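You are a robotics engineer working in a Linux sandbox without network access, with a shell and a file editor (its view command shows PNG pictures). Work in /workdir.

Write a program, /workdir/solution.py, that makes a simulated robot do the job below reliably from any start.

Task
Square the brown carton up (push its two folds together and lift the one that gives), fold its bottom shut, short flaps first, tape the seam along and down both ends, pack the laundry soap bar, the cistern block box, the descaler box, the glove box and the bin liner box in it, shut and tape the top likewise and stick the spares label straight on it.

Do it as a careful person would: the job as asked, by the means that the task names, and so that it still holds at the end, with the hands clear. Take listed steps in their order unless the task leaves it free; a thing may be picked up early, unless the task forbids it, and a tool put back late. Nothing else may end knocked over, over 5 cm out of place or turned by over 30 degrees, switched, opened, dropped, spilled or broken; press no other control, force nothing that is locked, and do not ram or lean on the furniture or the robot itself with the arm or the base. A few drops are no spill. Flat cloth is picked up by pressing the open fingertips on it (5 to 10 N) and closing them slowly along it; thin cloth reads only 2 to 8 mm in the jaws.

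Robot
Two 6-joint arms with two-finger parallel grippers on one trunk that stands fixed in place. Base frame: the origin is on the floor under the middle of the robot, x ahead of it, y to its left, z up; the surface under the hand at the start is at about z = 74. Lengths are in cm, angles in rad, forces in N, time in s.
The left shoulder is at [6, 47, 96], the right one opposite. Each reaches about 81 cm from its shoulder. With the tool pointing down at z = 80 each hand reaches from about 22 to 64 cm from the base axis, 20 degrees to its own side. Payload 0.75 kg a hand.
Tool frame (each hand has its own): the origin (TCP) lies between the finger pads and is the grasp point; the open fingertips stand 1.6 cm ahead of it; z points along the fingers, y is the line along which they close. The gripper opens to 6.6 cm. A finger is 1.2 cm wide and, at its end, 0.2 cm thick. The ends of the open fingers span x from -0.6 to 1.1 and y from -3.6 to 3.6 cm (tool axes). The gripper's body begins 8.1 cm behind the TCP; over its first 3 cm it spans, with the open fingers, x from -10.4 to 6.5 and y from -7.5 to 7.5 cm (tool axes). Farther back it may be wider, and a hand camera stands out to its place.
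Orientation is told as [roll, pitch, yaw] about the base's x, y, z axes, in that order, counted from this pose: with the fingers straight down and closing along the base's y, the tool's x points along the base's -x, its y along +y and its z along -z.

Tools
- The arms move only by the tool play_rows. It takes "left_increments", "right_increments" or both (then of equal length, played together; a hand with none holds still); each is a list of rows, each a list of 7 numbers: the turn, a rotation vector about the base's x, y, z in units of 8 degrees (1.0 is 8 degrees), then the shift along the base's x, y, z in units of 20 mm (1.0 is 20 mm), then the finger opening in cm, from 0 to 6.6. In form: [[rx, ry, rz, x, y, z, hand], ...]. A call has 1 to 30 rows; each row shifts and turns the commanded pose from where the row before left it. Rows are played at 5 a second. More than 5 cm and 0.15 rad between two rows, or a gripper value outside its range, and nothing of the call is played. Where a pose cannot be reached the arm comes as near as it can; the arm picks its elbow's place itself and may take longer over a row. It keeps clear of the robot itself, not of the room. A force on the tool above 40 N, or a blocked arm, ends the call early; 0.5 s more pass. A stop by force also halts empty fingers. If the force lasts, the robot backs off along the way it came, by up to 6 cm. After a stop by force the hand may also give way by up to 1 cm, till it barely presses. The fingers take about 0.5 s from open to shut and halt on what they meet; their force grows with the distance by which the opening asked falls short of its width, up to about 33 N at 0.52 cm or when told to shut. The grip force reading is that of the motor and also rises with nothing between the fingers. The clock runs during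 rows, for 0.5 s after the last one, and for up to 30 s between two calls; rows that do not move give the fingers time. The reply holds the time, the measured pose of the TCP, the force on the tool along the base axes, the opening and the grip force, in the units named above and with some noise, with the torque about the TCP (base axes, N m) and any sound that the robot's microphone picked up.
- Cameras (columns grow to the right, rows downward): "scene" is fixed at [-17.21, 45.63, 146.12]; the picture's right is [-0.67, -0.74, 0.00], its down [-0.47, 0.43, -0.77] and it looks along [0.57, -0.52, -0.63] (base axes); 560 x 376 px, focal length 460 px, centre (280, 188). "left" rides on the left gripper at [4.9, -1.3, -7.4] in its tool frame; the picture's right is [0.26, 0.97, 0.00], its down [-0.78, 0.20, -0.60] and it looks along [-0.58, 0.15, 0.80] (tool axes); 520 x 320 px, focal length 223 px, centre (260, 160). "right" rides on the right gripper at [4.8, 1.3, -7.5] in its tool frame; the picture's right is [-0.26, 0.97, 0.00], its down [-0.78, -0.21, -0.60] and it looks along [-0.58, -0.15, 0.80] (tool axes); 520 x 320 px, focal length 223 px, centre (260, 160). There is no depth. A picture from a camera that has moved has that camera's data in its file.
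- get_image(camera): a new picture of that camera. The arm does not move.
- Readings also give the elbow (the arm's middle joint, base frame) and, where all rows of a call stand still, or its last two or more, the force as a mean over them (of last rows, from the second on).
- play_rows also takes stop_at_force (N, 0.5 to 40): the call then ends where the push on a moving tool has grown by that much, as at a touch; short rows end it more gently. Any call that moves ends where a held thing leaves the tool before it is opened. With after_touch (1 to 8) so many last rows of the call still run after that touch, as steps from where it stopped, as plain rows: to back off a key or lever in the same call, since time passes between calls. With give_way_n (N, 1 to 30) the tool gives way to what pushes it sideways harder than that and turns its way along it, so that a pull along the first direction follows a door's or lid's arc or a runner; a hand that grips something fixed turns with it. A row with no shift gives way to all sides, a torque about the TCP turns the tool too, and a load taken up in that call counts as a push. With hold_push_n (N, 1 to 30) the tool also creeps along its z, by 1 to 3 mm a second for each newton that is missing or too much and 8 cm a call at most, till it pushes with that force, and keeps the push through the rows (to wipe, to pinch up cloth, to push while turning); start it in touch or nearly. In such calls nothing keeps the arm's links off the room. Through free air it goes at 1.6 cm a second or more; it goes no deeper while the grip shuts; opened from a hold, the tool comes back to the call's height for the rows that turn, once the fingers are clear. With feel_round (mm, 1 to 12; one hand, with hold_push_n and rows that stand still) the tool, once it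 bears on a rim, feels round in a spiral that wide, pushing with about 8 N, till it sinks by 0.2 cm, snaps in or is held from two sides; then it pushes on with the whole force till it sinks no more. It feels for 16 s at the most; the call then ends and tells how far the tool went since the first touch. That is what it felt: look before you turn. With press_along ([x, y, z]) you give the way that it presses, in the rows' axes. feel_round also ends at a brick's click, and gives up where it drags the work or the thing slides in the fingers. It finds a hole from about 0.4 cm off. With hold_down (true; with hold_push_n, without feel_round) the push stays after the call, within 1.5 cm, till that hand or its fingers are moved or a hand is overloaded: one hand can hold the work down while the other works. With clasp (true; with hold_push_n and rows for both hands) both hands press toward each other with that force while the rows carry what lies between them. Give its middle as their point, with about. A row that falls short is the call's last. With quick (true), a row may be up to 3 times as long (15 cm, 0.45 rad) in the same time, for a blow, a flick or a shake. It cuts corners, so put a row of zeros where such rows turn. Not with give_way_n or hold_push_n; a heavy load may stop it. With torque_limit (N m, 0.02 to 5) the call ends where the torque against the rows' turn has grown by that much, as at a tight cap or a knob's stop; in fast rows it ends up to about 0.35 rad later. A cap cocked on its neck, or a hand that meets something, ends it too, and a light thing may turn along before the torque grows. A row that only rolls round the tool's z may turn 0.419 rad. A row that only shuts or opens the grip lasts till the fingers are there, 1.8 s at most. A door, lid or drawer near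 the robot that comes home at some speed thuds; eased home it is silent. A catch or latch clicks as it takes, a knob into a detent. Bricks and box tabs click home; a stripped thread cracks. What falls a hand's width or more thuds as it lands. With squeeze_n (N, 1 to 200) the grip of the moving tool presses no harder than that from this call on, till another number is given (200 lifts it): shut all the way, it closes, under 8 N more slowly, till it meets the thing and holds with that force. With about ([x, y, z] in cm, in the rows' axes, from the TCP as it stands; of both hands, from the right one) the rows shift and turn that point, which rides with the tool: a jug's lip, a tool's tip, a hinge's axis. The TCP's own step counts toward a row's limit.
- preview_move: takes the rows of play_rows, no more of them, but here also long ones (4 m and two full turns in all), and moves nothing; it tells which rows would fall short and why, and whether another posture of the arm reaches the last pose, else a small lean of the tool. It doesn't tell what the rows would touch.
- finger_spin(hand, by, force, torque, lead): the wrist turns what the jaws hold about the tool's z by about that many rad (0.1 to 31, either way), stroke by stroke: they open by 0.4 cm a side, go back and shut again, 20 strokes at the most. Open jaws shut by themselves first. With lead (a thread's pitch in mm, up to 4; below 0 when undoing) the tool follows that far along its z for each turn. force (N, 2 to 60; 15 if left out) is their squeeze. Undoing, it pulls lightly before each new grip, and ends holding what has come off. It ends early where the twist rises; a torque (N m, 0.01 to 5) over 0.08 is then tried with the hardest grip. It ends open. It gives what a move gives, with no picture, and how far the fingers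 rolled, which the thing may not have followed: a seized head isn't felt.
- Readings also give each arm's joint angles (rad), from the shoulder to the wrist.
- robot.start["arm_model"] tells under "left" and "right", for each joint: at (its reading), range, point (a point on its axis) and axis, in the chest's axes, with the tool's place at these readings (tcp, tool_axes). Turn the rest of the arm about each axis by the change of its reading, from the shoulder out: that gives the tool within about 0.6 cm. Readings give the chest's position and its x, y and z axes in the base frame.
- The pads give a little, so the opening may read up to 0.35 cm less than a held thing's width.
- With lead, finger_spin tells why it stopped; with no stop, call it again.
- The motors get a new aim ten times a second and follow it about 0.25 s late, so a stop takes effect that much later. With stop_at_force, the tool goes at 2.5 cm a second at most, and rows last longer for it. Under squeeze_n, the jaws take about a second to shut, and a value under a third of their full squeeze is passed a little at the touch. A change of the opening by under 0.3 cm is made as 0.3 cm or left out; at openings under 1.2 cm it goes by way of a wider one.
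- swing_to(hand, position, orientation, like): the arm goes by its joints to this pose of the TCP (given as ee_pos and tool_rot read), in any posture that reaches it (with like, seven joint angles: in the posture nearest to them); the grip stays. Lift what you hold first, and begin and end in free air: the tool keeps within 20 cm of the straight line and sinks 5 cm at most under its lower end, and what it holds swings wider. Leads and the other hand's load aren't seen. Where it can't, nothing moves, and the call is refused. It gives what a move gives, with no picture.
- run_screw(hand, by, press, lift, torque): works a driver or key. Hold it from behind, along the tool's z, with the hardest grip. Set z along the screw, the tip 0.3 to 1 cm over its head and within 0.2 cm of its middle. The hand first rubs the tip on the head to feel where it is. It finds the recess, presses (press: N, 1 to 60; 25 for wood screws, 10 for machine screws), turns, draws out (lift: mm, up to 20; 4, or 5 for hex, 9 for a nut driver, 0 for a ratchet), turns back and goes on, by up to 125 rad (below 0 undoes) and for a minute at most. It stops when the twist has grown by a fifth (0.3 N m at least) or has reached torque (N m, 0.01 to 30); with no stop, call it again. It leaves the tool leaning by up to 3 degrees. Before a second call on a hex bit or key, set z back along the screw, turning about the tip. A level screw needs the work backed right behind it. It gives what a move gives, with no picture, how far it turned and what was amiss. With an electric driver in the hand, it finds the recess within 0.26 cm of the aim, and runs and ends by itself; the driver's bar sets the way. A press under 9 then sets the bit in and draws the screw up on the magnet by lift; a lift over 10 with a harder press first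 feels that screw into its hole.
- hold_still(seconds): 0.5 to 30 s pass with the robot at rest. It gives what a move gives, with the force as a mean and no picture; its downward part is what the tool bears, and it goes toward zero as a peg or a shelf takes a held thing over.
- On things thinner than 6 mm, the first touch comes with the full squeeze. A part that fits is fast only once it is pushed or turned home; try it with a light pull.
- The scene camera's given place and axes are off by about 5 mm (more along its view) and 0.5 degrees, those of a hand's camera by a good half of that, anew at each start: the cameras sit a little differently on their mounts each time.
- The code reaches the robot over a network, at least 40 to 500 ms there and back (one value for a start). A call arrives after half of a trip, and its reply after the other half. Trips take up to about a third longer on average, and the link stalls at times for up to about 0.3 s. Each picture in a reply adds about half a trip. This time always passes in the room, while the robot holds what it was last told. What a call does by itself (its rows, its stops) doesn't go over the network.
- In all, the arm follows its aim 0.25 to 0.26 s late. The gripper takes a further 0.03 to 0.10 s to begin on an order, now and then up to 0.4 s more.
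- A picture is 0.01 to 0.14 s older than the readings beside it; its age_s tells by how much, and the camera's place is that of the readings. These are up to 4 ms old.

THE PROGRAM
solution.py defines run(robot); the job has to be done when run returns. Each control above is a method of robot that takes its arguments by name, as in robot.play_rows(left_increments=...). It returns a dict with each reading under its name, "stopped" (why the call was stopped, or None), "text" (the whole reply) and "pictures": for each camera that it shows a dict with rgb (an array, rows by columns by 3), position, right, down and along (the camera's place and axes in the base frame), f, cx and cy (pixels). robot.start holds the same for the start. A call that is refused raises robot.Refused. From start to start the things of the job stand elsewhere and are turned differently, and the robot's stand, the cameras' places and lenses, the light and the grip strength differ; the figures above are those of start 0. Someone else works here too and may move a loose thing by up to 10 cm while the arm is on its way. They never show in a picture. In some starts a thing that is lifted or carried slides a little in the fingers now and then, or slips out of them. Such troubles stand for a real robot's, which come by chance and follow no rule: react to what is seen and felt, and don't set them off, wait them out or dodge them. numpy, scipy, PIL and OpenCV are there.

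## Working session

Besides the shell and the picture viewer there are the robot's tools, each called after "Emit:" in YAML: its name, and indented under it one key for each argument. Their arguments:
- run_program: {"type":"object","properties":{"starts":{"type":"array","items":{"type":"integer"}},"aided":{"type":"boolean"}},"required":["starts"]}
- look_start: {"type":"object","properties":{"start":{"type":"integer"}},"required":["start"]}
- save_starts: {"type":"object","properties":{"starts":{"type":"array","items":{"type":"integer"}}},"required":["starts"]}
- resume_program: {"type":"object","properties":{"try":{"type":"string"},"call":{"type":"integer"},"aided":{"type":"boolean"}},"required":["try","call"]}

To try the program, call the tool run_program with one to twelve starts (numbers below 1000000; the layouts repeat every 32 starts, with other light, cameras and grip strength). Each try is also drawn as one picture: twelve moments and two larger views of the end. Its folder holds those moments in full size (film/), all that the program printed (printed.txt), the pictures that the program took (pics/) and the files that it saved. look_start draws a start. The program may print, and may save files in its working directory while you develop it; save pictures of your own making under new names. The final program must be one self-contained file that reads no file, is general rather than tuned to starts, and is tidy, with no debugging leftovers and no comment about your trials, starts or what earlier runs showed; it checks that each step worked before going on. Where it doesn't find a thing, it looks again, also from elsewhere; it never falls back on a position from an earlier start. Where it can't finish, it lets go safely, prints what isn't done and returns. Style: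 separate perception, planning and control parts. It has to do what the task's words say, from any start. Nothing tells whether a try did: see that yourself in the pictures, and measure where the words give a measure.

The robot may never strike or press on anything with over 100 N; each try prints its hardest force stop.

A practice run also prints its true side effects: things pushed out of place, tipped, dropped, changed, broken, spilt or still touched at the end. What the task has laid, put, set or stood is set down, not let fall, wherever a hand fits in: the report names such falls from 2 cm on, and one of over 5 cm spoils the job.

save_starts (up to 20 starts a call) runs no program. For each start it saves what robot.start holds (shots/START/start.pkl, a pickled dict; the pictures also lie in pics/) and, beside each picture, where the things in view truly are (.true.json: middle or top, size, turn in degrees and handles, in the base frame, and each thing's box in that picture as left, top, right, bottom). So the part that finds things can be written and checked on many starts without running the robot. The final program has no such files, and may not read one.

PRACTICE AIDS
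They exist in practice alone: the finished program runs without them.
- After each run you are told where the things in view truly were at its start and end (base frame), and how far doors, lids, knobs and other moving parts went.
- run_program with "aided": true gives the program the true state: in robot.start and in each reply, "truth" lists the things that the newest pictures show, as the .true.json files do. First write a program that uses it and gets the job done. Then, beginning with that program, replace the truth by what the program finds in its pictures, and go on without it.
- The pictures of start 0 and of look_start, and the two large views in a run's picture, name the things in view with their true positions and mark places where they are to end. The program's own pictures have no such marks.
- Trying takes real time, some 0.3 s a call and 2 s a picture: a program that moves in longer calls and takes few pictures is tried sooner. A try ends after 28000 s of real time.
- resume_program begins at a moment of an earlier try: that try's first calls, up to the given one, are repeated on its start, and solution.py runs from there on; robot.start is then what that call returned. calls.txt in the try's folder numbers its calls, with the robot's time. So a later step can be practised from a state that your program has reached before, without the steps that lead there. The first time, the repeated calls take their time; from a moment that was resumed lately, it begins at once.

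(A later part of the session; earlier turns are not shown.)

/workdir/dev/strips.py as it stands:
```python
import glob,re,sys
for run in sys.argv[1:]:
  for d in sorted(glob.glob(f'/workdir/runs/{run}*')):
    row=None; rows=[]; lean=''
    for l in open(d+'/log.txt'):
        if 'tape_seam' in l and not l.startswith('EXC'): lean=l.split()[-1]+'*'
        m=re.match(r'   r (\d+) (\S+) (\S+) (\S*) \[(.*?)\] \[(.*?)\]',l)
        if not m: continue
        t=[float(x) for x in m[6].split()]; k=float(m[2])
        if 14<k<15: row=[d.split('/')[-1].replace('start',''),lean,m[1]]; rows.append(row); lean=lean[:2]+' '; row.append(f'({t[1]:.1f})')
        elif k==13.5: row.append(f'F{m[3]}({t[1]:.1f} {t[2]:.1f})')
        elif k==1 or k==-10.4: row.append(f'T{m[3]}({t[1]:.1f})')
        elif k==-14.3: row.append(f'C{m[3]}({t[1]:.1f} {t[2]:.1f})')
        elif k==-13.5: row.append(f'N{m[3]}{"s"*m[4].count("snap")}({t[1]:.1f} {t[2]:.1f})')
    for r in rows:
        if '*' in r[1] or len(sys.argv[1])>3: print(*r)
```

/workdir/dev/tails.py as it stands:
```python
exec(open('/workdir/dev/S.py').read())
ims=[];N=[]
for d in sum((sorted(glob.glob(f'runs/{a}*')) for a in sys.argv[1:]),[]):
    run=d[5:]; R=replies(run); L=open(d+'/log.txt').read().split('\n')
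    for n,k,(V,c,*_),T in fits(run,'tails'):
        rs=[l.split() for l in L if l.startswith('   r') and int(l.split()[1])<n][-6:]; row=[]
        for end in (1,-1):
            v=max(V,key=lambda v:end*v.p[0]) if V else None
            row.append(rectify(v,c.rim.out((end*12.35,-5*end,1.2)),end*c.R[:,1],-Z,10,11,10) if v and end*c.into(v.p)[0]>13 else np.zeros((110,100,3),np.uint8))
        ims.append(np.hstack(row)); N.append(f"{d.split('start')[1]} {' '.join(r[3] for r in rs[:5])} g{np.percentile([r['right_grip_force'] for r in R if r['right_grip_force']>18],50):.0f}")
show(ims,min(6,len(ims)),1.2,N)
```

Emit:
run_program:
  starts: [148,149,150,151,152,153,154,155,156,157,114,116]
  aided: true

```text
start 148: the program ran to its end; ended at 1860 s after 754 calls; force stops 0; side effects: none; picture: runs/172_start148/film.png
truly, at the start (base frame, cm): laundry soap bar middle [31.8, 22.2, 75.7], turned -26.0 degrees; brown carton inside top [30.3, 0.5, 82.8], turned -101.0 degrees; cistern block box middle [27.4, 36.3, 75.5], turned 111.0 degrees; descaler box middle [38.1, 44.2, 75.8], turned -16.0 degrees; glove box middle [33.3, -33.5, 75.9], turned -20.0 degrees; bin liner box middle [61.3, -32.0, 76.0], turned 21.0 degrees; spares label middle [50.6, 23.2, 81.5], turned -58.0 degrees; brown carton left bottom flap middle [26.5, 4.8, 74.9], turned to 0.0 degrees (shut 90.0, open 0.0); brown carton left wall middle [35.6, 3.1, 74.9], turned to 2.0 degrees (shut 90.0, open 0.0); brown carton back bottom flap middle [22.4, -15.3, 75.2], turned to 0.0 degrees (shut 90.0, open 0.0); brown carton front bottom flap middle [25.5, 1.4, 74.2], turned to 0.0 degrees (shut 90.0, open 0.0); brown carton back wall middle [31.9, -17.1, 75.2], turned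 to 178.0 degrees (shut 90.0, open 0.0); brown carton left top flap middle [44.7, 1.4, 74.9], turned to 0.0 degrees (shut 90.0, open 0.0); label feeder middle [52.8, 24.6, 77.7], turned -58.0 degrees; brown carton right bottom flap middle [22.1, -18.9, 74.5], turned to -0.0 degrees (shut 90.0, open 0.0); brown carton right wall middle [31.2, -20.6, 74.5], turned to 2.0 degrees (shut 90.0, open 0.0)
truly, at the end (base frame, cm): brown carton middle [39.6, 1.9, 79.5], turned -3.0 degrees; spares label middle [40.0, -3.8, 85.0], turned -93.0 degrees; red tape gun middle [43.4, -49.6, 76.9], turned -8.0 degrees; brown carton back wall middle [39.4, -15.5, 79.5], turned to 92.2 degrees (shut 90.0, open 0.0); brown carton back top flap middle [39.6, -11.2, 84.8], turned to 90.1 degrees (shut 90.0, open 0.0); label feeder middle [52.8, 24.6, 77.7], turned -58.0 degrees; brown carton left top flap middle [31.6, -6.3, 84.4], turned to 89.8 degrees (shut 90.0, open 0.0)
truly, parts that move: brown carton left bottom flap turns from 90 (shut) to 0 (open) degrees: 0 at the start, 0 to 135.2 on the way, 89.7 at the end; brown carton left wall turns from 90 (shut) to 0 (open) degrees: 2 at the start, 2 to 135 on the way, 87.8 at the end; brown carton back bottom flap turns from 90 (shut) to 0 (open) degrees: 0 at the start, -2.2 to 90.3 on the way, 90 at the end; brown carton front bottom flap turns from 90 (shut) to 0 (open) degrees: 0 at the start, -0.7 to 90.3 on the way, 89.9 at the end; brown carton back wall turns from 90 (shut) to 0 (open) degrees: 178 at the start, 45 to 178 on the way, 92.2 at the end; brown carton left top flap turns from 90 (shut) to 0 (open) degrees: 0 at the start, -0.1 to 127.6 on the way, 89.8 at the end; brown carton right bottom flap turns from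 90 (shut) to 0 (open) degrees: -0 at the start, -0.4 to 134.4 on the way, 89.7 at the end; brown carton right wall turns from 90 (shut) to 0 (open) degrees: 2 at the start, 2 to 135 on the way, 87.8 at the end

start 149: the program ran to its end; ended at 1975 s after 742 calls; force stops 0; side effects: none; picture: runs/172_start149/film.png
truly, at the start (base frame, cm): brown carton middle [38.3, -3.8, 74.2], turned -97.0 degrees; laundry soap bar middle [29.2, 15.7, 75.7], turned 0.0 degrees; brown carton inside top [33.6, -3.2, 82.8], turned -97.0 degrees; cistern block box middle [29.4, 25.2, 75.5], turned 17.0 degrees; descaler box middle [33.5, 36.7, 75.8], turned 158.0 degrees; glove box middle [28.0, -35.6, 75.9], turned -5.0 degrees; bin liner box middle [52.7, -36.5, 76.0], turned 11.0 degrees; spares label middle [54.8, 21.3, 81.5], turned -78.0 degrees; brown carton back wall middle [36.2, -20.6, 75.2], turned to 178.0 degrees (shut 90.0, open 0.0); brown carton back bottom flap middle [26.7, -19.5, 75.2], turned to 0.0 degrees (shut 90.0, open 0.0); brown carton front bottom flap middle [28.7, -2.6, 74.2], turned to 0.0 degrees (shut 90.0, open 0.0); brown carton left bottom flap middle [29.5, 0.8, 74.9], turned to 0.0 degrees (shut 90.0, open 0.0); brown carton left wall middle [38.7, -0.3, 74.9], turned to 2.0 degrees (shut 90.0, open 0.0); brown carton back top flap middle [45.8, -21.8, 75.2], turned to 0.0 degrees (shut 90.0, open 0.0); brown carton front top flap middle [47.8, -4.9, 74.2], turned to 0.0 degrees (shut 90.0, open 0.0); brown carton left top flap middle [47.9, -1.4, 74.9], turned to 0.0 degrees (shut 90.0, open 0.0)
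truly, at the end (base frame, cm): brown carton middle [39.7, 2.5, 79.5], turned -3.0 degrees; spares label middle [40.0, -3.2, 85.0], turned -91.0 degrees; red tape gun middle [42.6, -54.7, 76.9], turned 8.0 degrees; brown carton back wall middle [39.6, -14.9, 79.5], turned to 92.2 degrees (shut 90.0, open 0.0); brown carton back top flap middle [39.8, -10.5, 84.8], turned to 90.1 degrees (shut 90.0, open 0.0)
truly, parts that move: brown carton back wall turns from 90 (shut) to 0 (open) degrees: 178 at the start, 45 to 178 on the way, 92.2 at the end; brown carton back bottom flap turns from 90 (shut) to 0 (open) degrees: 0 at the start, -2.5 to 90.3 on the way, 90 at the end; brown carton front bottom flap turns from 90 (shut) to 0 (open) degrees: 0 at the start, -1.1 to 90.3 on the way, 89.6 at the end; brown carton left bottom flap turns from 90 (shut) to 0 (open) degrees: 0 at the start, 0 to 133.2 on the way, 89.7 at the end; brown carton left wall turns from 90 (shut) to 0 (open) degrees: 2 at the start, 2 to 135 on the way, 87.8 at the end; brown carton back top flap turns from 90 (shut) to 0 (open) degrees: 0 at the start, -1.3 to 90.3 on the way, 90.1 at the end; brown carton front top flap turns from 90 (shut) to 0 (open) degrees: 0 at the start, -1.4 to 90.3 on the way, 90.3 at the end; brown carton left top flap turns from 90 (shut) to 0 (open) degrees: 0 at the start, -0.1 to 128.3 on the way, 90 at the end

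start 150: the program ran to its end; ended at 1899 s after 746 calls; force stops 0; side effects: none; picture: runs/172_start150/film.png
truly, at the start (base frame, cm): laundry soap bar middle [36.7, 24.9, 75.7], turned 166.0 degrees; cistern block box middle [30.4, 36.4, 75.5], turned 0.0 degrees; descaler box middle [41.6, 55.0, 75.8], turned -65.0 degrees; glove box middle [31.6, -27.1, 75.9], turned 14.0 degrees; bin liner box middle [55.4, -26.6, 76.0], turned 18.0 degrees; spares label middle [49.2, 29.9, 81.5], turned -68.0 degrees; brown carton back wall middle [34.6, -11.1, 75.2], turned to 178.0 degrees (shut 90.0, open 0.0); label feeder middle [51.7, 30.9, 77.7], turned -68.0 degrees; brown carton back top flap middle [44.2, -11.9, 75.2], turned to 0.0 degrees (shut 90.0, open 0.0); brown carton back bottom flap middle [25.0, -10.3, 75.2], turned to 0.0 degrees (shut 90.0, open 0.0); brown carton left wall middle [36.3, 9.3, 74.9], turned to 2.0 degrees (shut 90.0, open 0.0); brown carton front top flap middle [45.6, 5.0, 74.2], turned to 0.0 degrees (shut 90.0, open 0.0); brown carton front bottom flap middle [26.4, 6.6, 74.2], turned to 0.0 degrees (shut 90.0, open 0.0); brown carton left top flap middle [45.5, 8.5, 74.9], turned to 0.0 degrees (shut 90.0, open 0.0); brown carton left bottom flap middle [27.1, 10.1, 74.9], turned to 0.0 degrees (shut 90.0, open 0.0); red tape gun middle [39.4, -42.0, 76.9], turned -5.0 degrees
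truly, at the end (base frame, cm): brown carton middle [40.0, 2.1, 79.5], turned -3.0 degrees; spares label middle [41.2, -4.0, 85.0], turned -95.0 degrees; red tape gun middle [39.8, -42.1, 76.9], turned -4.0 degrees; label feeder middle [51.7, 30.9, 77.7], turned -68.0 degrees; brown carton back wall middle [39.6, -15.3, 79.5], turned to 92.2 degrees (shut 90.0, open 0.0); brown carton back top flap middle [39.9, -10.9, 84.8], turned to 90.1 degrees (shut 90.0, open 0.0); brown carton left top flap middle [31.9, -6.0, 84.4], turned to 89.8 degrees (shut 90.0, open 0.0)
truly, parts that move: brown carton back wall turns from 90 (shut) to 0 (open) degrees: 178 at the start, 45 to 178 on the way, 92.2 at the end; brown carton back top flap turns from 90 (shut) to 0 (open) degrees: 0 at the start, -1.3 to 90.3 on the way, 90.1 at the end; brown carton back bottom flap turns from 90 (shut) to 0 (open) degrees: 0 at the start, -1.1 to 90.3 on the way, 90 at the end; brown carton left wall turns from 90 (shut) to 0 (open) degrees: 2 at the start, 2 to 135 on the way, 87.8 at the end; brown carton front top flap turns from 90 (shut) to 0 (open) degrees: 0 at the start, -1.4 to 90.3 on the way, 90 at the end; brown carton front bottom flap turns from 90 (shut) to 0 (open) degrees: 0 at the start, 0 to 90.3 on the way, 90 at the end; brown carton left top flap turns from 90 (shut) to 0 (open) degrees: 0 at the start, -1.6 to 128.4 on the way, 89.8 at the end; brown carton left bottom flap turns from 90 (shut) to 0 (open) degrees: 0 at the start, 0 to 134.6 on the way, 89.7 at the end

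start 151: the program ran to its end; ended at 1859 s after 746 calls; force stops 0; side effects: none; picture: runs/172_start151/film.png
truly, at the start (base frame, cm): laundry soap bar middle [31.2, 9.9, 75.7], turned -20.0 degrees; brown carton inside top [37.1, -7.8, 82.8], turned -101.0 degrees; cistern block box middle [38.3, 37.2, 75.5], turned 0.0 degrees; descaler box middle [36.1, 21.7, 75.8], turned -80.0 degrees; glove box middle [32.1, -45.2, 75.9], turned 4.0 degrees; bin liner box middle [48.5, -43.8, 76.0], turned 5.0 degrees; spares label middle [48.9, 15.2, 81.5], turned -87.0 degrees; label feeder middle [51.5, 15.4, 77.7], turned -87.0 degrees; brown carton left bottom flap middle [33.3, -3.5, 74.9], turned to 0.0 degrees (shut 90.0, open 0.0); brown carton back wall middle [38.5, -25.3, 75.2], turned to 178.0 degrees (shut 90.0, open 0.0); brown carton back bottom flap middle [29.1, -23.5, 75.2], turned to 0.0 degrees (shut 90.0, open 0.0); brown carton left wall middle [42.4, -5.2, 74.9], turned to 2.0 degrees (shut 90.0, open 0.0); brown carton front bottom flap middle [32.2, -6.8, 74.2], turned to 0.0 degrees (shut 90.0, open 0.0); brown carton back top flap middle [48.0, -27.1, 75.2], turned to 0.0 degrees (shut 90.0, open 0.0); brown carton left top flap middle [51.4, -6.9, 74.9], turned to 0.0 degrees (shut 90.0, open 0.0); brown carton front top flap middle [51.2, -10.4, 74.2], turned to 0.0 degrees (shut 90.0, open 0.0)
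truly, at the end (base frame, cm): brown carton middle [40.2, 1.3, 79.5], turned -4.0 degrees; spares label middle [40.8, -4.1, 85.0], turned -95.0 degrees; red tape gun middle [52.3, -58.0, 76.9], turned 3.0 degrees; brown carton back wall middle [39.6, -16.0, 79.5], turned to 92.2 degrees (shut 90.0, open 0.0); brown carton back top flap middle [39.9, -11.7, 84.8], turned to 90.1 degrees (shut 90.0, open 0.0); brown carton left top flap middle [32.0, -6.6, 84.4], turned to 89.9 degrees (shut 90.0, open 0.0)
truly, parts that move: brown carton left bottom flap turns from 90 (shut) to 0 (open) degrees: 0 at the start, 0 to 132.7 on the way, 89.7 at the end; brown carton back wall turns from 90 (shut) to 0 (open) degrees: 178 at the start, 45 to 178 on the way, 92.2 at the end; brown carton back bottom flap turns from 90 (shut) to 0 (open) degrees: 0 at the start, -2.5 to 90.3 on the way, 90.1 at the end; brown carton left wall turns from 90 (shut) to 0 (open) degrees: 2 at the start, 2 to 135 on the way, 87.8 at the end; brown carton front bottom flap turns from 90 (shut) to 0 (open) degrees: 0 at the start, -1.4 to 90.3 on the way, 90.2 at the end; brown carton back top flap turns from 90 (shut) to 0 (open) degrees: 0 at the start, -1.9 to 90.3 on the way, 90.1 at the end; brown carton left top flap turns from 90 (shut) to 0 (open) degrees: 0 at the start, -0.6 to 127 on the way, 89.9 at the end; brown carton front top flap turns from 90 (shut) to 0 (open) degrees: 0 at the start, -1.5 to 90.2 on the way, 90.2 at the end

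start 152: the program ran to its end; ended at 1918 s after 737 calls; force stops 0; side effects: none; picture: runs/172_start152/film.png
truly, at the start (base frame, cm): brown carton middle [38.5, -2.5, 74.2], turned -90.0 degrees; laundry soap bar middle [26.6, 13.0, 75.7], turned -8.0 degrees; brown carton inside top [33.8, -2.5, 82.8], turned -90.0 degrees; cistern block box middle [41.4, 36.3, 75.5], turned 147.0 degrees; descaler box middle [24.2, 32.4, 75.8], turned -104.0 degrees; glove box middle [29.8, -36.8, 75.9], turned -173.0 degrees; bin liner box middle [45.0, -37.8, 76.0], turned -2.0 degrees; spares label middle [47.0, 23.0, 81.5], turned -90.0 degrees; brown carton back bottom flap middle [28.9, -19.5, 75.2], turned to 0.0 degrees (shut 90.0, open 0.0); brown carton back wall middle [38.5, -19.5, 75.2], turned to 178.0 degrees (shut 90.0, open 0.0); brown carton front bottom flap middle [28.9, -2.5, 74.2], turned to 0.0 degrees (shut 90.0, open 0.0); brown carton back top flap middle [48.1, -19.5, 75.2], turned to 0.0 degrees (shut 90.0, open 0.0); brown carton left bottom flap middle [29.3, 1.0, 74.9], turned to 0.0 degrees (shut 90.0, open 0.0); brown carton left wall middle [38.5, 1.0, 74.9], turned to 2.0 degrees (shut 90.0, open 0.0); label feeder middle [49.6, 23.0, 77.7], turned -90.0 degrees; brown carton front top flap middle [48.1, -2.5, 74.2], turned to 0.0 degrees (shut 90.0, open 0.0)
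truly, at the end (base frame, cm): brown carton middle [40.4, 1.9, 79.5], turned -3.0 degrees; spares label middle [40.8, -3.5, 85.0], turned -94.0 degrees; red tape gun middle [41.9, -50.7, 76.9], turned 19.0 degrees; label feeder middle [49.6, 23.0, 77.7], turned -90.0 degrees; brown carton back wall middle [40.0, -15.4, 79.5], turned to 92.2 degrees (shut 90.0, open 0.0); brown carton back top flap middle [40.3, -11.1, 84.8], turned to 90.1 degrees (shut 90.0, open 0.0); brown carton left top flap middle [32.4, -6.1, 84.4], turned to 89.8 degrees (shut 90.0, open 0.0)
truly, parts that move: brown carton back bottom flap turns from 90 (shut) to 0 (open) degrees: 0 at the start, -1.7 to 90.3 on the way, 90 at the end; brown carton back wall turns from 90 (shut) to 0 (open) degrees: 178 at the start, 45 to 178 on the way, 92.2 at the end; brown carton front bottom flap turns from 90 (shut) to 0 (open) degrees: 0 at the start, -0.1 to 90.3 on the way, 90 at the end; brown carton back top flap turns from 90 (shut) to 0 (open) degrees: 0 at the start, -1.8 to 90.3 on the way, 90.1 at the end; brown carton left bottom flap turns from 90 (shut) to 0 (open) degrees: 0 at the start, 0 to 134.8 on the way, 89.7 at the end; brown carton left wall turns from 90 (shut) to 0 (open) degrees: 2 at the start, 2 to 135 on the way, 87.8 at the end; brown carton front top flap turns from 90 (shut) to 0 (open) degrees: 0 at the start, -1.5 to 90.3 on the way, 90 at the end; brown carton left top flap turns from 90 (shut) to 0 (open) degrees: 0 at the start, -0.1 to 126.6 on the way, 89.8 at the end

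start 153: the program ran to its end; ended at 2165 s after 872 calls; force stops 0; side effects: none; picture: runs/172_start153/film.png
truly, at the start (base frame, cm): laundry soap bar middle [30.0, 10.5, 75.7], turned -2.0 degrees; brown carton inside top [48.8, -3.2, 82.8], turned -177.0 degrees; cistern block box middle [27.9, 18.9, 75.5], turned 166.0 degrees; descaler box middle [32.2, 35.5, 75.8], turned -151.0 degrees; glove box middle [30.0, -42.8, 75.9], turned 1.0 degrees; bin liner box middle [42.8, -37.8, 76.0], turned 51.0 degrees; spares label middle [47.0, 18.0, 81.5], turned -90.0 degrees; brown carton back bottom flap middle [31.6, 1.0, 75.2], turned to 0.0 degrees (shut 90.0, open 0.0); label feeder middle [49.6, 18.0, 77.7], turned -90.0 degrees; brown carton back top flap middle [32.5, -18.3, 75.2], turned to 0.0 degrees (shut 90.0, open 0.0); brown carton back wall middle [32.1, -8.7, 75.2], turned to 178.0 degrees (shut 90.0, open 0.0); brown carton front bottom flap middle [48.6, 1.7, 74.2], turned to 0.0 degrees (shut 90.0, open 0.0); brown carton left bottom flap middle [52.1, 1.5, 74.9], turned to 0.0 degrees (shut 90.0, open 0.0); brown carton front top flap middle [49.5, -17.5, 74.2], turned to 0.0 degrees (shut 90.0, open 0.0); brown carton left wall middle [52.5, -7.7, 74.9], turned to 2.0 degrees (shut 90.0, open 0.0); brown carton left top flap middle [53.0, -17.0, 74.9], turned to 0.0 degrees (shut 90.0, open 0.0)
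truly, at the end (base frame, cm): brown carton middle [39.4, 2.6, 79.5], turned -3.0 degrees; spares label middle [39.6, -2.9, 85.0], turned -92.0 degrees; red tape gun middle [41.3, -55.8, 76.9], turned 10.0 degrees; brown carton back wall middle [39.3, -14.7, 79.5], turned to 92.3 degrees (shut 90.0, open 0.0); brown carton back top flap middle [39.5, -10.4, 84.8], turned to 90.1 degrees (shut 90.0, open 0.0); label feeder middle [49.6, 18.0, 77.7], turned -90.0 degrees; brown carton left top flap middle [31.5, -5.5, 84.4], turned to 90.0 degrees (shut 90.0, open 0.0)
truly, parts that move: brown carton back bottom flap turns from 90 (shut) to 0 (open) degrees: 0 at the start, -2.3 to 90.3 on the way, 90 at the end; brown carton back top flap turns from 90 (shut) to 0 (open) degrees: 0 at the start, -1.2 to 90.3 on the way, 90.1 at the end; brown carton back wall turns from 90 (shut) to 0 (open) degrees: 178 at the start, 45 to 178 on the way, 92.3 at the end; brown carton front bottom flap turns from 90 (shut) to 0 (open) degrees: 0 at the start, -0.1 to 90.3 on the way, 90 at the end; brown carton left bottom flap turns from 90 (shut) to 0 (open) degrees: 0 at the start, 0 to 133.8 on the way, 89.7 at the end; brown carton front top flap turns from 90 (shut) to 0 (open) degrees: 0 at the start, -1.4 to 90.3 on the way, 90.3 at the end; brown carton left wall turns from 90 (shut) to 0 (open) degrees: 2 at the start, 2 to 135 on the way, 87.7 at the end; brown carton left top flap turns from 90 (shut) to 0 (open) degrees: 0 at the start, -1 to 128.4 on the way, 90 at the end

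start 154: the program ran to its end; ended at 2335 s after 816 calls; force stops 0; side effects: none; picture: runs/172_start154/film.png
truly, at the start (base frame, cm): laundry soap bar middle [30.0, 5.5, 75.7], turned -2.0 degrees; brown carton inside top [30.9, -11.8, 82.8], turned -92.0 degrees; cistern block box middle [23.4, 18.7, 75.5], turned -101.0 degrees; descaler box middle [37.8, 25.5, 75.8], turned 131.0 degrees; glove box middle [28.2, -46.1, 75.9], turned 17.0 degrees; bin liner box middle [50.9, -45.4, 76.0], turned -173.0 degrees; spares label middle [47.0, 13.0, 81.5], turned -90.0 degrees; brown carton back wall middle [35.2, -28.9, 75.2], turned to 178.0 degrees (shut 90.0, open 0.0); brown carton left wall middle [35.7, -8.4, 74.9], turned to 2.0 degrees (shut 90.0, open 0.0); label feeder middle [49.6, 13.0, 77.7], turned -90.0 degrees; brown carton right wall middle [35.1, -32.4, 74.5], turned to 2.0 degrees (shut 90.0, open 0.0); brown carton back top flap middle [44.8, -29.2, 75.2], turned to 0.0 degrees (shut 90.0, open 0.0); brown carton left bottom flap middle [26.5, -8.2, 74.9], turned to 0.0 degrees (shut 90.0, open 0.0); brown carton back bottom flap middle [25.6, -28.7, 75.2], turned to 0.0 degrees (shut 90.0, open 0.0); brown carton left top flap middle [45.0, -8.7, 74.9], turned to 0.0 degrees (shut 90.0, open 0.0); brown carton right top flap middle [44.3, -32.7, 74.5], turned to -0.0 degrees (shut 90.0, open 0.0)
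truly, at the end (base frame, cm): brown carton middle [39.4, 1.7, 79.5], turned -1.0 degrees; spares label middle [40.3, -4.7, 85.0], turned -92.0 degrees; red tape gun middle [41.3, -60.2, 76.9], turned 2.0 degrees; brown carton back wall middle [39.6, -15.7, 79.5], turned to 92.2 degrees (shut 90.0, open 0.0); brown carton back top flap middle [39.7, -11.4, 84.8], turned to 90.1 degrees (shut 90.0, open 0.0); brown carton left top flap middle [31.7, -6.6, 84.4], turned to 89.8 degrees (shut 90.0, open 0.0)
truly, parts that move: brown carton back wall turns from 90 (shut) to 0 (open) degrees: 178 at the start, 45 to 178 on the way, 92.2 at the end; brown carton left wall turns from 90 (shut) to 0 (open) degrees: 2 at the start, 2 to 135 on the way, 87.8 at the end; brown carton right wall turns from 90 (shut) to 0 (open) degrees: 2 at the start, 2 to 135 on the way, 87.8 at the end; brown carton back top flap turns from 90 (shut) to 0 (open) degrees: 0 at the start, -1.2 to 90.3 on the way, 90.1 at the end; brown carton left bottom flap turns from 90 (shut) to 0 (open) degrees: 0 at the start, 0 to 135.3 on the way, 89.7 at the end; brown carton back bottom flap turns from 90 (shut) to 0 (open) degrees: 0 at the start, -2.8 to 90.3 on the way, 90 at the end; brown carton left top flap turns from 90 (shut) to 0 (open) degrees: 0 at the start, -0.8 to 128.5 on the way, 89.8 at the end; brown carton right top flap turns from 90 (shut) to 0 (open) degrees: -0 at the start, -0 to 125.3 on the way, 89.8 at the end

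start 155: the program ran to its end; ended at 1933 s after 760 calls; force stops 0; side effects: none; picture: runs/172_start155/film.png
truly, at the start (base frame, cm): laundry soap bar middle [27.1, 15.0, 75.7], turned 1.0 degrees; brown carton inside top [36.1, -0.2, 82.8], turned -86.0 degrees; cistern block box middle [32.1, 24.6, 75.5], turned -15.0 degrees; descaler box middle [26.8, 36.7, 75.8], turned -66.0 degrees; glove box middle [42.5, -35.2, 75.9], turned -6.0 degrees; bin liner box middle [57.1, -34.7, 76.0], turned 1.0 degrees; spares label middle [44.9, 27.8, 81.5], turned -73.0 degrees; brown carton left bottom flap middle [31.3, 3.0, 74.9], turned to 0.0 degrees (shut 90.0, open 0.0); brown carton back bottom flap middle [32.3, -17.5, 75.2], turned to 0.0 degrees (shut 90.0, open 0.0); brown carton left wall middle [40.6, 3.6, 74.9], turned to 2.0 degrees (shut 90.0, open 0.0); brown carton back wall middle [41.9, -16.9, 75.2], turned to 178.0 degrees (shut 90.0, open 0.0); brown carton front bottom flap middle [31.2, -0.5, 74.2], turned to 0.0 degrees (shut 90.0, open 0.0); label feeder middle [47.4, 28.5, 77.7], turned -73.0 degrees; brown carton left top flap middle [49.8, 4.2, 74.9], turned to 0.0 degrees (shut 90.0, open 0.0); brown carton front top flap middle [50.4, 0.7, 74.2], turned to 0.0 degrees (shut 90.0, open 0.0); brown carton back top flap middle [51.5, -16.2, 75.2], turned to 0.0 degrees (shut 90.0, open 0.0)
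truly, at the end (base frame, cm): brown carton middle [39.9, 1.9, 79.5], turned -4.0 degrees; spares label middle [40.6, -4.1, 85.0], turned -93.0 degrees; red tape gun middle [39.2, -52.9, 76.9], turned 16.0 degrees; label feeder middle [47.4, 28.5, 77.7], turned -73.0 degrees; brown carton back wall middle [39.2, -15.5, 79.5], turned to 92.2 degrees (shut 90.0, open 0.0); brown carton back top flap middle [39.5, -11.2, 84.8], turned to 90.1 degrees (shut 90.0, open 0.0)
truly, parts that move: brown carton left bottom flap turns from 90 (shut) to 0 (open) degrees: 0 at the start, 0 to 132.7 on the way, 89.7 at the end; brown carton back bottom flap turns from 90 (shut) to 0 (open) degrees: 0 at the start, -1.4 to 90.3 on the way, 90 at the end; brown carton left wall turns from 90 (shut) to 0 (open) degrees: 2 at the start, 2 to 135 on the way, 87.8 at the end; brown carton back wall turns from 90 (shut) to 0 (open) degrees: 178 at the start, 45 to 178 on the way, 92.2 at the end; brown carton front bottom flap turns from 90 (shut) to 0 (open) degrees: 0 at the start, 0 to 90.3 on the way, 90 at the end; brown carton left top flap turns from 90 (shut) to 0 (open) degrees: 0 at the start, -0.5 to 127.5 on the way, 89.8 at the end; brown carton front top flap turns from 90 (shut) to 0 (open) degrees: 0 at the start, -1.5 to 90.3 on the way, 89.9 at the end; brown carton back top flap turns from 90 (shut) to 0 (open) degrees: 0 at the start, -1.7 to 90.3 on the way, 90.1 at the end

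start 156: the program ran to its end; ended at 2198 s after 891 calls; force stops 0; side effects: none; picture: runs/172_start156/film.png
truly, at the start (base frame, cm): brown carton middle [38.5, -12.5, 74.2], turned -90.0 degrees; laundry soap bar middle [34.3, 13.4, 75.7], turned -2.0 degrees; brown carton inside top [33.8, -12.5, 82.8], turned -90.0 degrees; cistern block box middle [44.1, 25.2, 75.5], turned -36.0 degrees; descaler box middle [27.1, 31.1, 75.8], turned -104.0 degrees; glove box middle [30.0, -47.8, 75.9], turned 1.0 degrees; bin liner box middle [45.0, -47.8, 76.0], turned -2.0 degrees; spares label middle [47.0, 13.0, 81.5], turned -90.0 degrees; label feeder middle [49.6, 13.0, 77.7], turned -90.0 degrees; brown carton left wall middle [38.5, -9.0, 74.9], turned to 2.0 degrees (shut 90.0, open 0.0); brown carton left bottom flap middle [29.3, -9.0, 74.9], turned to 0.0 degrees (shut 90.0, open 0.0); brown carton back wall middle [38.5, -29.5, 75.2], turned to 178.0 degrees (shut 90.0, open 0.0); brown carton back bottom flap middle [28.9, -29.5, 75.2], turned to 0.0 degrees (shut 90.0, open 0.0); brown carton left top flap middle [47.7, -9.0, 74.9], turned to 0.0 degrees (shut 90.0, open 0.0); brown carton front bottom flap middle [28.9, -12.5, 74.2], turned to 0.0 degrees (shut 90.0, open 0.0); brown carton right wall middle [38.5, -33.0, 74.5], turned to 2.0 degrees (shut 90.0, open 0.0)
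truly, at the end (base frame, cm): brown carton middle [39.6, 2.5, 79.5], turned -3.0 degrees; spares label middle [40.3, -3.1, 85.0], turned -93.0 degrees; red tape gun middle [39.4, -60.6, 76.9], turned -7.0 degrees; brown carton back wall middle [39.4, -14.8, 79.5], turned to 92.3 degrees (shut 90.0, open 0.0); brown carton back top flap middle [39.7, -10.5, 84.8], turned to 90.1 degrees (shut 90.0, open 0.0); brown carton left top flap middle [31.7, -5.6, 84.4], turned to 89.8 degrees (shut 90.0, open 0.0)
truly, parts that move: brown carton left wall turns from 90 (shut) to 0 (open) degrees: 2 at the start, 2 to 135 on the way, 87.7 at the end; brown carton left bottom flap turns from 90 (shut) to 0 (open) degrees: 0 at the start, 0 to 131.6 on the way, 89.7 at the end; brown carton back wall turns from 90 (shut) to 0 (open) degrees: 178 at the start, 45 to 178 on the way, 92.3 at the end; brown carton back bottom flap turns from 90 (shut) to 0 (open) degrees: 0 at the start, -3.2 to 90.3 on the way, 90 at the end; brown carton left top flap turns from 90 (shut) to 0 (open) degrees: 0 at the start, 0 to 128.1 on the way, 89.8 at the end; brown carton front bottom flap turns from 90 (shut) to 0 (open) degrees: 0 at the start, 0 to 90.3 on the way, 89.8 at the end; brown carton right wall turns from 90 (shut) to 0 (open) degrees: 2 at the start, 2 to 135 on the way, 87.7 at the end; brown carton right bottom flap turns from 90 (shut) to 0 (open) degrees: -0 at the start, -1.4 to 135.7 on the way, 89.7 at the end

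start 157: the program ran to its end; ended at 2082 s after 746 calls; force stops 0; side effects: none; picture: runs/172_start157/film.png
truly, at the start (base frame, cm): brown carton middle [45.2, -7.2, 74.2], turned -92.0 degrees; laundry soap bar middle [44.3, 12.4, 75.7], turned -33.0 degrees; brown carton inside top [40.5, -7.0, 82.8], turned -92.0 degrees; cistern block box middle [34.6, 14.7, 75.5], turned 89.0 degrees; descaler box middle [39.9, 26.8, 75.8], turned 166.0 degrees; glove box middle [32.3, -41.8, 75.9], turned -16.0 degrees; bin liner box middle [51.0, -41.8, 76.0], turned 2.0 degrees; spares label middle [59.5, 14.8, 81.5], turned -69.0 degrees; brown carton back bottom flap middle [35.0, -23.9, 75.2], turned to 0.0 degrees (shut 90.0, open 0.0); brown carton back wall middle [44.7, -24.2, 75.2], turned to 178.0 degrees (shut 90.0, open 0.0); brown carton front bottom flap middle [35.6, -6.9, 74.2], turned to 0.0 degrees (shut 90.0, open 0.0); brown carton left bottom flap middle [36.1, -3.4, 74.9], turned to 0.0 degrees (shut 90.0, open 0.0); brown carton left wall middle [45.3, -3.7, 74.9], turned to 2.0 degrees (shut 90.0, open 0.0); brown carton back top flap middle [54.3, -24.5, 75.2], turned to 0.0 degrees (shut 90.0, open 0.0); brown carton front top flap middle [54.9, -7.5, 74.2], turned to 0.0 degrees (shut 90.0, open 0.0); brown carton left top flap middle [54.6, -4.0, 74.9], turned to 0.0 degrees (shut 90.0, open 0.0)
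truly, at the end (base frame, cm): brown carton middle [40.0, 2.6, 79.5], turned -2.0 degrees; spares label middle [40.2, -3.2, 85.0], turned -92.0 degrees; red tape gun middle [48.4, -59.5, 76.9], turned 22.0 degrees; brown carton back wall middle [39.9, -14.8, 79.5], turned to 92.2 degrees (shut 90.0, open 0.0); brown carton back top flap middle [40.1, -10.4, 84.8], turned to 90.1 degrees (shut 90.0, open 0.0); brown carton left top flap middle [32.1, -5.6, 84.4], turned to 89.9 degrees (shut 90.0, open 0.0)
truly, parts that move: brown carton back bottom flap turns from 90 (shut) to 0 (open) degrees: 0 at the start, -2.4 to 90.3 on the way, 90.1 at the end; brown carton back wall turns from 90 (shut) to 0 (open) degrees: 178 at the start, 45 to 178 on the way, 92.2 at the end; brown carton front bottom flap turns from 90 (shut) to 0 (open) degrees: 0 at the start, 0 to 90.3 on the way, 90.2 at the end; brown carton left bottom flap turns from 90 (shut) to 0 (open) degrees: 0 at the start, 0 to 138 on the way, 89.7 at the end; brown carton left wall turns from 90 (shut) to 0 (open) degrees: 2 at the start, 2 to 135 on the way, 87.8 at the end; brown carton back top flap turns from 90 (shut) to 0 (open) degrees: 0 at the start, -1.6 to 90.3 on the way, 90.1 at the end; brown carton front top flap turns from 90 (shut) to 0 (open) degrees: 0 at the start, -1.4 to 90.3 on the way, 90.1 at the end; brown carton left top flap turns from 90 (shut) to 0 (open) degrees: 0 at the start, -0.5 to 129.3 on the way, 89.9 at the end

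start 114: the program ran to its end; ended at 2095 s after 791 calls; force stops 0; side effects: none; picture: runs/172_start114/film.png
truly, at the start (base frame, cm): laundry soap bar middle [44.7, 21.2, 75.7], turned -174.0 degrees; brown carton inside top [41.3, 0.5, 82.8], turned -95.0 degrees; cistern block box middle [35.8, 31.3, 75.5], turned 108.0 degrees; descaler box middle [43.3, 43.6, 75.8], turned 97.0 degrees; glove box middle [35.7, -32.5, 75.9], turned -13.0 degrees; bin liner box middle [50.1, -35.0, 76.0], turned -4.0 degrees; spares label middle [58.8, 33.4, 81.5], turned -118.0 degrees; brown carton back bottom flap middle [34.8, -16.0, 75.2], turned to 0.0 degrees (shut 90.0, open 0.0); brown carton left bottom flap middle [37.1, 4.4, 74.9], turned to 0.0 degrees (shut 90.0, open 0.0); brown carton left wall middle [46.3, 3.5, 74.9], turned to 2.0 degrees (shut 90.0, open 0.0); brown carton front bottom flap middle [36.4, 0.9, 74.2], turned to 0.0 degrees (shut 90.0, open 0.0); brown carton back wall middle [44.4, -16.9, 75.2], turned to 178.0 degrees (shut 90.0, open 0.0); brown carton right wall middle [44.1, -20.4, 74.5], turned to 2.0 degrees (shut 90.0, open 0.0); label feeder middle [61.1, 32.2, 77.7], turned -118.0 degrees; brown carton left top flap middle [55.5, 2.7, 74.9], turned to 0.0 degrees (shut 90.0, open 0.0); brown carton front top flap middle [55.6, -0.8, 74.2], turned to 0.0 degrees (shut 90.0, open 0.0)
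truly, at the end (base frame, cm): brown carton middle [39.9, 1.2, 79.5], turned -3.0 degrees; spares label middle [40.3, -4.8, 85.0], turned -94.0 degrees; red tape gun middle [49.7, -49.2, 76.9], turned 18.0 degrees; brown carton back wall middle [39.3, -16.2, 79.5], turned to 91.2 degrees (shut 90.0, open 0.0); brown carton back top flap middle [39.5, -11.9, 84.8], turned to 90.0 degrees (shut 90.0, open 0.0); brown carton left top flap middle [31.7, -7.0, 84.4], turned to 90.0 degrees (shut 90.0, open 0.0); label feeder middle [61.1, 32.2, 77.7], turned -118.0 degrees
truly, parts that move: brown carton back bottom flap turns from 90 (shut) to 0 (open) degrees: 0 at the start, -1.6 to 90.3 on the way, 90 at the end; brown carton left bottom flap turns from 90 (shut) to 0 (open) degrees: 0 at the start, 0 to 136.2 on the way, 89.7 at the end; brown carton left wall turns from 90 (shut) to 0 (open) degrees: 2 at the start, 2 to 135 on the way, 88.8 at the end; brown carton front bottom flap turns from 90 (shut) to 0 (open) degrees: 0 at the start, -1.2 to 90.3 on the way, 90 at the end; brown carton back wall turns from 90 (shut) to 0 (open) degrees: 178 at the start, 45 to 178 on the way, 91.2 at the end; brown carton right wall turns from 90 (shut) to 0 (open) degrees: 2 at the start, 2 to 135 on the way, 88.8 at the end; brown carton left top flap turns from 90 (shut) to 0 (open) degrees: 0 at the start, -1 to 128.4 on the way, 90 at the end; brown carton front top flap turns from 90 (shut) to 0 (open) degrees: 0 at the start, -1.4 to 90.3 on the way, 90.3 at the end

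start 116: the program ran to its end; ended at 2037 s after 750 calls; force stops 0; side effects: none; picture: runs/172_start116/film.png
truly, at the start (base frame, cm): brown carton middle [35.0, -0.4, 74.2], turned -101.0 degrees; laundry soap bar middle [31.8, 22.2, 75.7], turned -26.0 degrees; brown carton inside top [30.3, 0.5, 82.8], turned -101.0 degrees; cistern block box middle [27.4, 36.3, 75.5], turned 111.0 degrees; descaler box middle [38.1, 44.2, 75.8], turned -16.0 degrees; glove box middle [33.3, -33.5, 75.9], turned -20.0 degrees; bin liner box middle [61.3, -32.0, 76.0], turned 21.0 degrees; spares label middle [50.6, 23.2, 81.5], turned -58.0 degrees; label feeder middle [52.8, 24.6, 77.7], turned -58.0 degrees; brown carton back bottom flap middle [22.4, -15.3, 75.2], turned to 0.0 degrees (shut 90.0, open 0.0); brown carton left wall middle [35.6, 3.1, 74.9], turned to 2.0 degrees (shut 90.0, open 0.0); brown carton left bottom flap middle [26.5, 4.8, 74.9], turned to 0.0 degrees (shut 90.0, open 0.0); brown carton back wall middle [31.9, -17.1, 75.2], turned to 178.0 degrees (shut 90.0, open 0.0); brown carton front bottom flap middle [25.5, 1.4, 74.2], turned to 0.0 degrees (shut 90.0, open 0.0); brown carton left top flap middle [44.7, 1.4, 74.9], turned to 0.0 degrees (shut 90.0, open 0.0); brown carton back top flap middle [41.3, -18.9, 75.2], turned to 0.0 degrees (shut 90.0, open 0.0)
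truly, at the end (base frame, cm): brown carton middle [39.5, 2.1, 79.5], turned -2.0 degrees; spares label middle [40.0, -3.8, 85.0], turned -92.0 degrees; red tape gun middle [43.3, -49.5, 76.9], turned -7.0 degrees; brown carton back wall middle [39.5, -15.3, 79.5], turned to 92.3 degrees (shut 90.0, open 0.0); brown carton back top flap middle [39.6, -11.0, 84.8], turned to 90.1 degrees (shut 90.0, open 0.0); label feeder middle [52.8, 24.6, 77.7], turned -58.0 degrees; brown carton left top flap middle [31.6, -6.1, 84.4], turned to 89.8 degrees (shut 90.0, open 0.0)
truly, parts that move: brown carton back bottom flap turns from 90 (shut) to 0 (open) degrees: 0 at the start, -1.7 to 90.3 on the way, 90 at the end; brown carton left wall turns from 90 (shut) to 0 (open) degrees: 2 at the start, 2 to 135 on the way, 87.7 at the end; brown carton left bottom flap turns from 90 (shut) to 0 (open) degrees: 0 at the start, 0 to 137.1 on the way, 89.7 at the end; brown carton back wall turns from 90 (shut) to 0 (open) degrees: 178 at the start, 45 to 178 on the way, 92.3 at the end; brown carton front bottom flap turns from 90 (shut) to 0 (open) degrees: 0 at the start, -0.1 to 90.3 on the way, 90 at the end; brown carton left top flap turns from 90 (shut) to 0 (open) degrees: 0 at the start, -0.6 to 129.9 on the way, 89.8 at the end; brown carton back top flap turns from 90 (shut) to 0 (open) degrees: 0 at the start, -1.7 to 90.3 on the way, 90.1 at the end; brown carton front top flap turns from 90 (shut) to 0 (open) degrees: 0 at the start, -1.4 to 90.1 on the way, 89.7 at the end
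```

```bash
cd /workdir && export OMP_NUM_THREADS=1; cp -r src keep/src172; dev/s 172 | grep -v "^ g .*-> e\|^ f \| h [0-9]" | cut -c1-170; python3 dev/strips.py 172_ | sed 's/tape_seam//'; python3 dev/tails.py 172
```

```text
== 172_start114 791 2094.6
785/S20 DONE
== 172_start116 750 2036.8
735/S20 DONE
== 172_start148 754 1859.6
739/S20 DONE
== 172_start149 738 1974.8
444/S12 none? area 476 13.5
732/S20 DONE
== 172_start150 742 1898.8
440/S12 none? area 473 12.75
727/S20 DONE
== 172_start151 742 1859.0
307/S7 c 327 5 (41.0 -5.4 -1) sh1 [0 0 1 6] e[0.1 1.1 0.1] y-93.0 B lw88
736/S20 DONE
== 172_start152 733 1918.2
727/S20 DONE
== 172_start153 868 2164.7
52/S1 f 153 flat ca (33.8 -12.4 -94) e(-0.7 -0.7 40)
492/S10 g 516 cistern e(-4.0 -8.1 -3) -> None
862/S20 DONE
== 172_start154 808 2334.8
502/S12 g 525 glove b e(-4.7 2.1 1) -> None
802/S20 DONE
== 172_start155 756 1932.6
478/S13 g 499 bin lin e(-0.2 6.0 5) -> None
750/S20 DONE
== 172_start156 887 2198.3
299/S6 ! 303 ['heard: thud', 'stopped in row 11 (right hand): the held thing left the tool']
 Trying again: the right arm is held up on its way.
408/S10 g 432 cistern e(6.7 -6.5 0) -> None
465/S11 g 488 descale e(0.1 0.7 0) -> e(0.2 1.2 0)
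501/S12 none? area 533 12.0
743/S17 ! 746 ['heard: thud']
 ! 747 ['stopped (right hand): the held thing left the tool']
 Trying again: a swing ended early (stopped (right hand): the held thing left the tool).
839/S20 f 849 tape gu (49.7 -33.8 -72) e(0.5 -5.0 172)
 DONE
== 172_start157 742 2081.8
368/S10 g 392 cistern e(-8.9 1.4 0) -> None
736/S20 DONE
172_114 * 254 (0.2) F2(-0.0 -0.8) T4(-0.6) T0(-2.1)
172_114 ta  272 (0.9) F2(0.1 -1.0) T4(-1.3) T5(0.1) C0(-1.9 -0.5) N2(-1.1 -4.3)
172_114 * 644 (-0.1) F2(-0.2 -0.6) T5(0.4) T6(0.3) C0(-0.2 -1.0) N-1s(-0.3 -3.8)
172_114 ta  677 (0.8) F2(0.6 -0.7) T4(0.5) T6(0.3) C0(-0.2 -0.6) N2(0.8 -4.4)
172_116 * 236 (0.1) F3(0.1 -0.9) T4(-0.8) T5(-0.2) C0(-1.3 -0.3) N2(-0.3 -4.9)
172_116 * 623 (0.2) F2(0.7 -0.9) T5(-0.6) T4(-0.2) C1(-0.7 0.1) N1(0.3 -2.9)
172_148 * 239 (-0.2) F3(0.5 -0.6) T4(0.3) T5(0.3) C0(-0.6 -0.8) N3(1.1 -5.2)
172_148 * 628 (0.1) F3(0.5 -0.9) T4(0.3) T6(0.1) C0(-0.5 -0.7) N3(0.1 -3.7)
172_149 * 230 (0.2) F3(-0.4 0.1) T3(0.6) T6(0.6) C0(-0.7 -0.4) N3(0.3 -5.3)
172_149 * 616 (-0.2) F2(0.0 0.3) T5(-0.1) T5(0.7) C1(0.5 -0.3) N3(1.0 -3.7)
172_150 * 243 (0.1) F3(0.5 -0.5) T4(-0.2) T5(0.1) C0(-1.1 -0.6) N3(-0.0 -5.4)
172_150 * 614 (-0.2) F3(0.1 -0.4) T4(-0.5) T5(0.1) C1(-0.1 -0.5) N3(-0.1 -4.3)
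172_151 * 245 (0.8) F3(0.0 -0.3) T4(0.4) T5(0.3) C0(-0.8 -0.6) N3(0.9 -5.2)
172_151 * 619 (0.6) F3(0.4 -0.3) T4(-0.0) T6(0.5) C0(-0.5 -0.8) N3(-0.0 -3.9)
172_152 * 224 (0.0) F3(0.2 -0.5) T4(-0.6) T5(0.1) C0(-0.8 -0.7) N3(0.2 -5.3)
172_152 * 615 (-0.0) F3(0.6 -0.4) T5(-0.4) T6(0.2) C0(-0.4 -0.3) N3(0.5 -3.8)
172_153 * 344 (-0.5) F3(-0.5 -0.7) T4(-0.8) T0(-1.7)
172_153 ta  362 (-0.7) F3(-0.2 -0.7) T5(0.4) T5(0.6) C0(-0.9 -1.1) N2(0.4 -4.6)
172_153 * 747 (0.2) F3(0.4 -0.8) T4(0.1) T6(1.5) C0(0.8 -0.7) N2(0.1 -3.6)
172_154 * 265 (-0.0) F3(0.2 -0.8) T6(-0.1) T3(-0.9)
172_154 ta  283 (-0.5) F3(-0.5 -0.2) T4(0.1) T6(0.6) C0(-1.4 -0.9) N3(-0.9 -5.7)
172_154 * 686 (0.1) F3(1.1 -0.6) T4(0.5) T5(1.1) C1(-0.1 -0.5) N3(0.2 -4.1)
172_155 * 228 (-0.2) F3(-0.2 0.0) T4(-0.2) T6(-0.1) C0(-1.0 -0.5) N3(1.1 -5.0)
172_155 * 640 (0.1) F3(0.4 -0.4) T4(-0.5) T6(0.3) C0(0.1 -0.3) N3(0.2 -3.7)
172_156 * 251 (-0.9) F3(-0.5 -0.8) T6(-0.7) T0(-1.4)
172_156 ta  269 (-1.1) F3(-0.6 -0.7) T5(-0.5) T5(0.3) C0(-1.6 -0.5) N3(-0.9 -4.8)
172_156 * 713 (0.1) F3(0.7 -0.5) T4(-0.1) T5(0.0) C1(-0.9 -0.4) N3(-0.7 -3.3)
172_157 * 236 (0.4) F3(-0.3 -0.7) T6(0.3) T5(-0.2) C0(-1.1 -1.1) N3(1.0 -5.3)
172_157 * 624 (0.6) F3(0.3 -0.2) T4(0.6) T5(0.5) C1(0.5 -0.1) N3(1.6 -3.9)
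```

View /workdir/v/a.png

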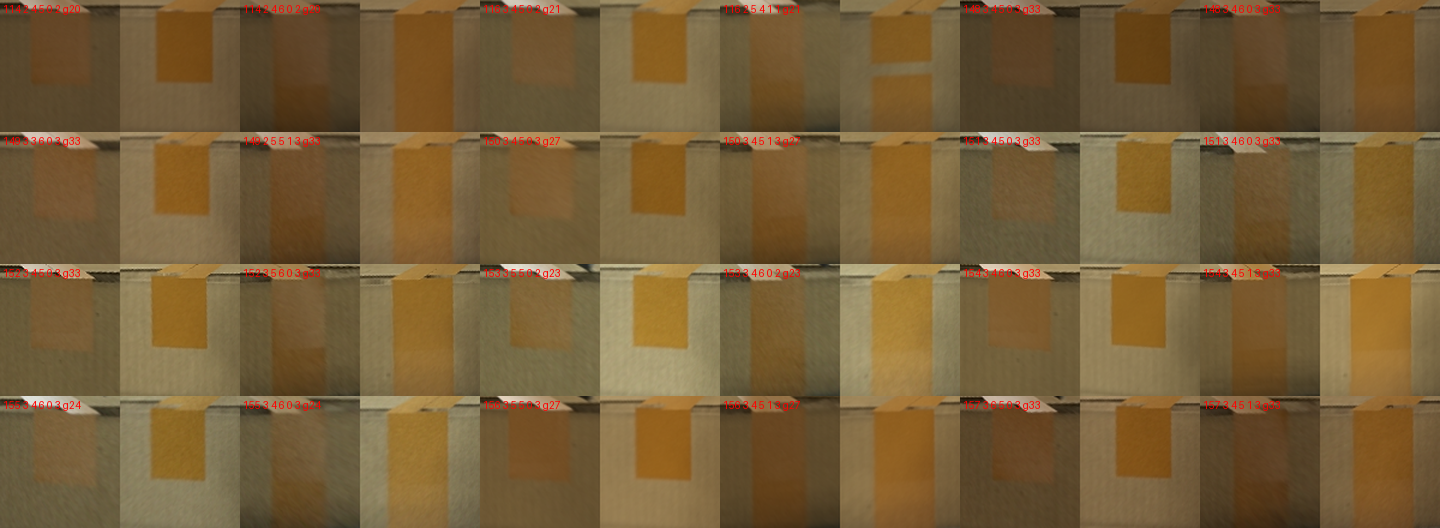

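```bash
cd /workdir && ls src keep && wc -l src/*.py && diff -rq src keep/src172
```

```text
keep:
122.py
150.py
src122
src150
src168
src172

src:
a_geometry.py
b_perception.py
b_things.py
c_travel.py
d_plan.py
d_site.py
dev.py
devend.py
e_control.py
exp.py
f_job.py
lib0.py
x0.py
   308 src/a_geometry.py
   200 src/b_perception.py
   341 src/b_things.py
   140 src/c_travel.py
   516 src/d_plan.py
   128 src/d_site.py
   146 src/dev.py
     6 src/devend.py
   353 src/e_control.py
     5 src/exp.py
   538 src/f_job.py
   221 src/lib0.py
    48 src/x0.py
  2950 total
```

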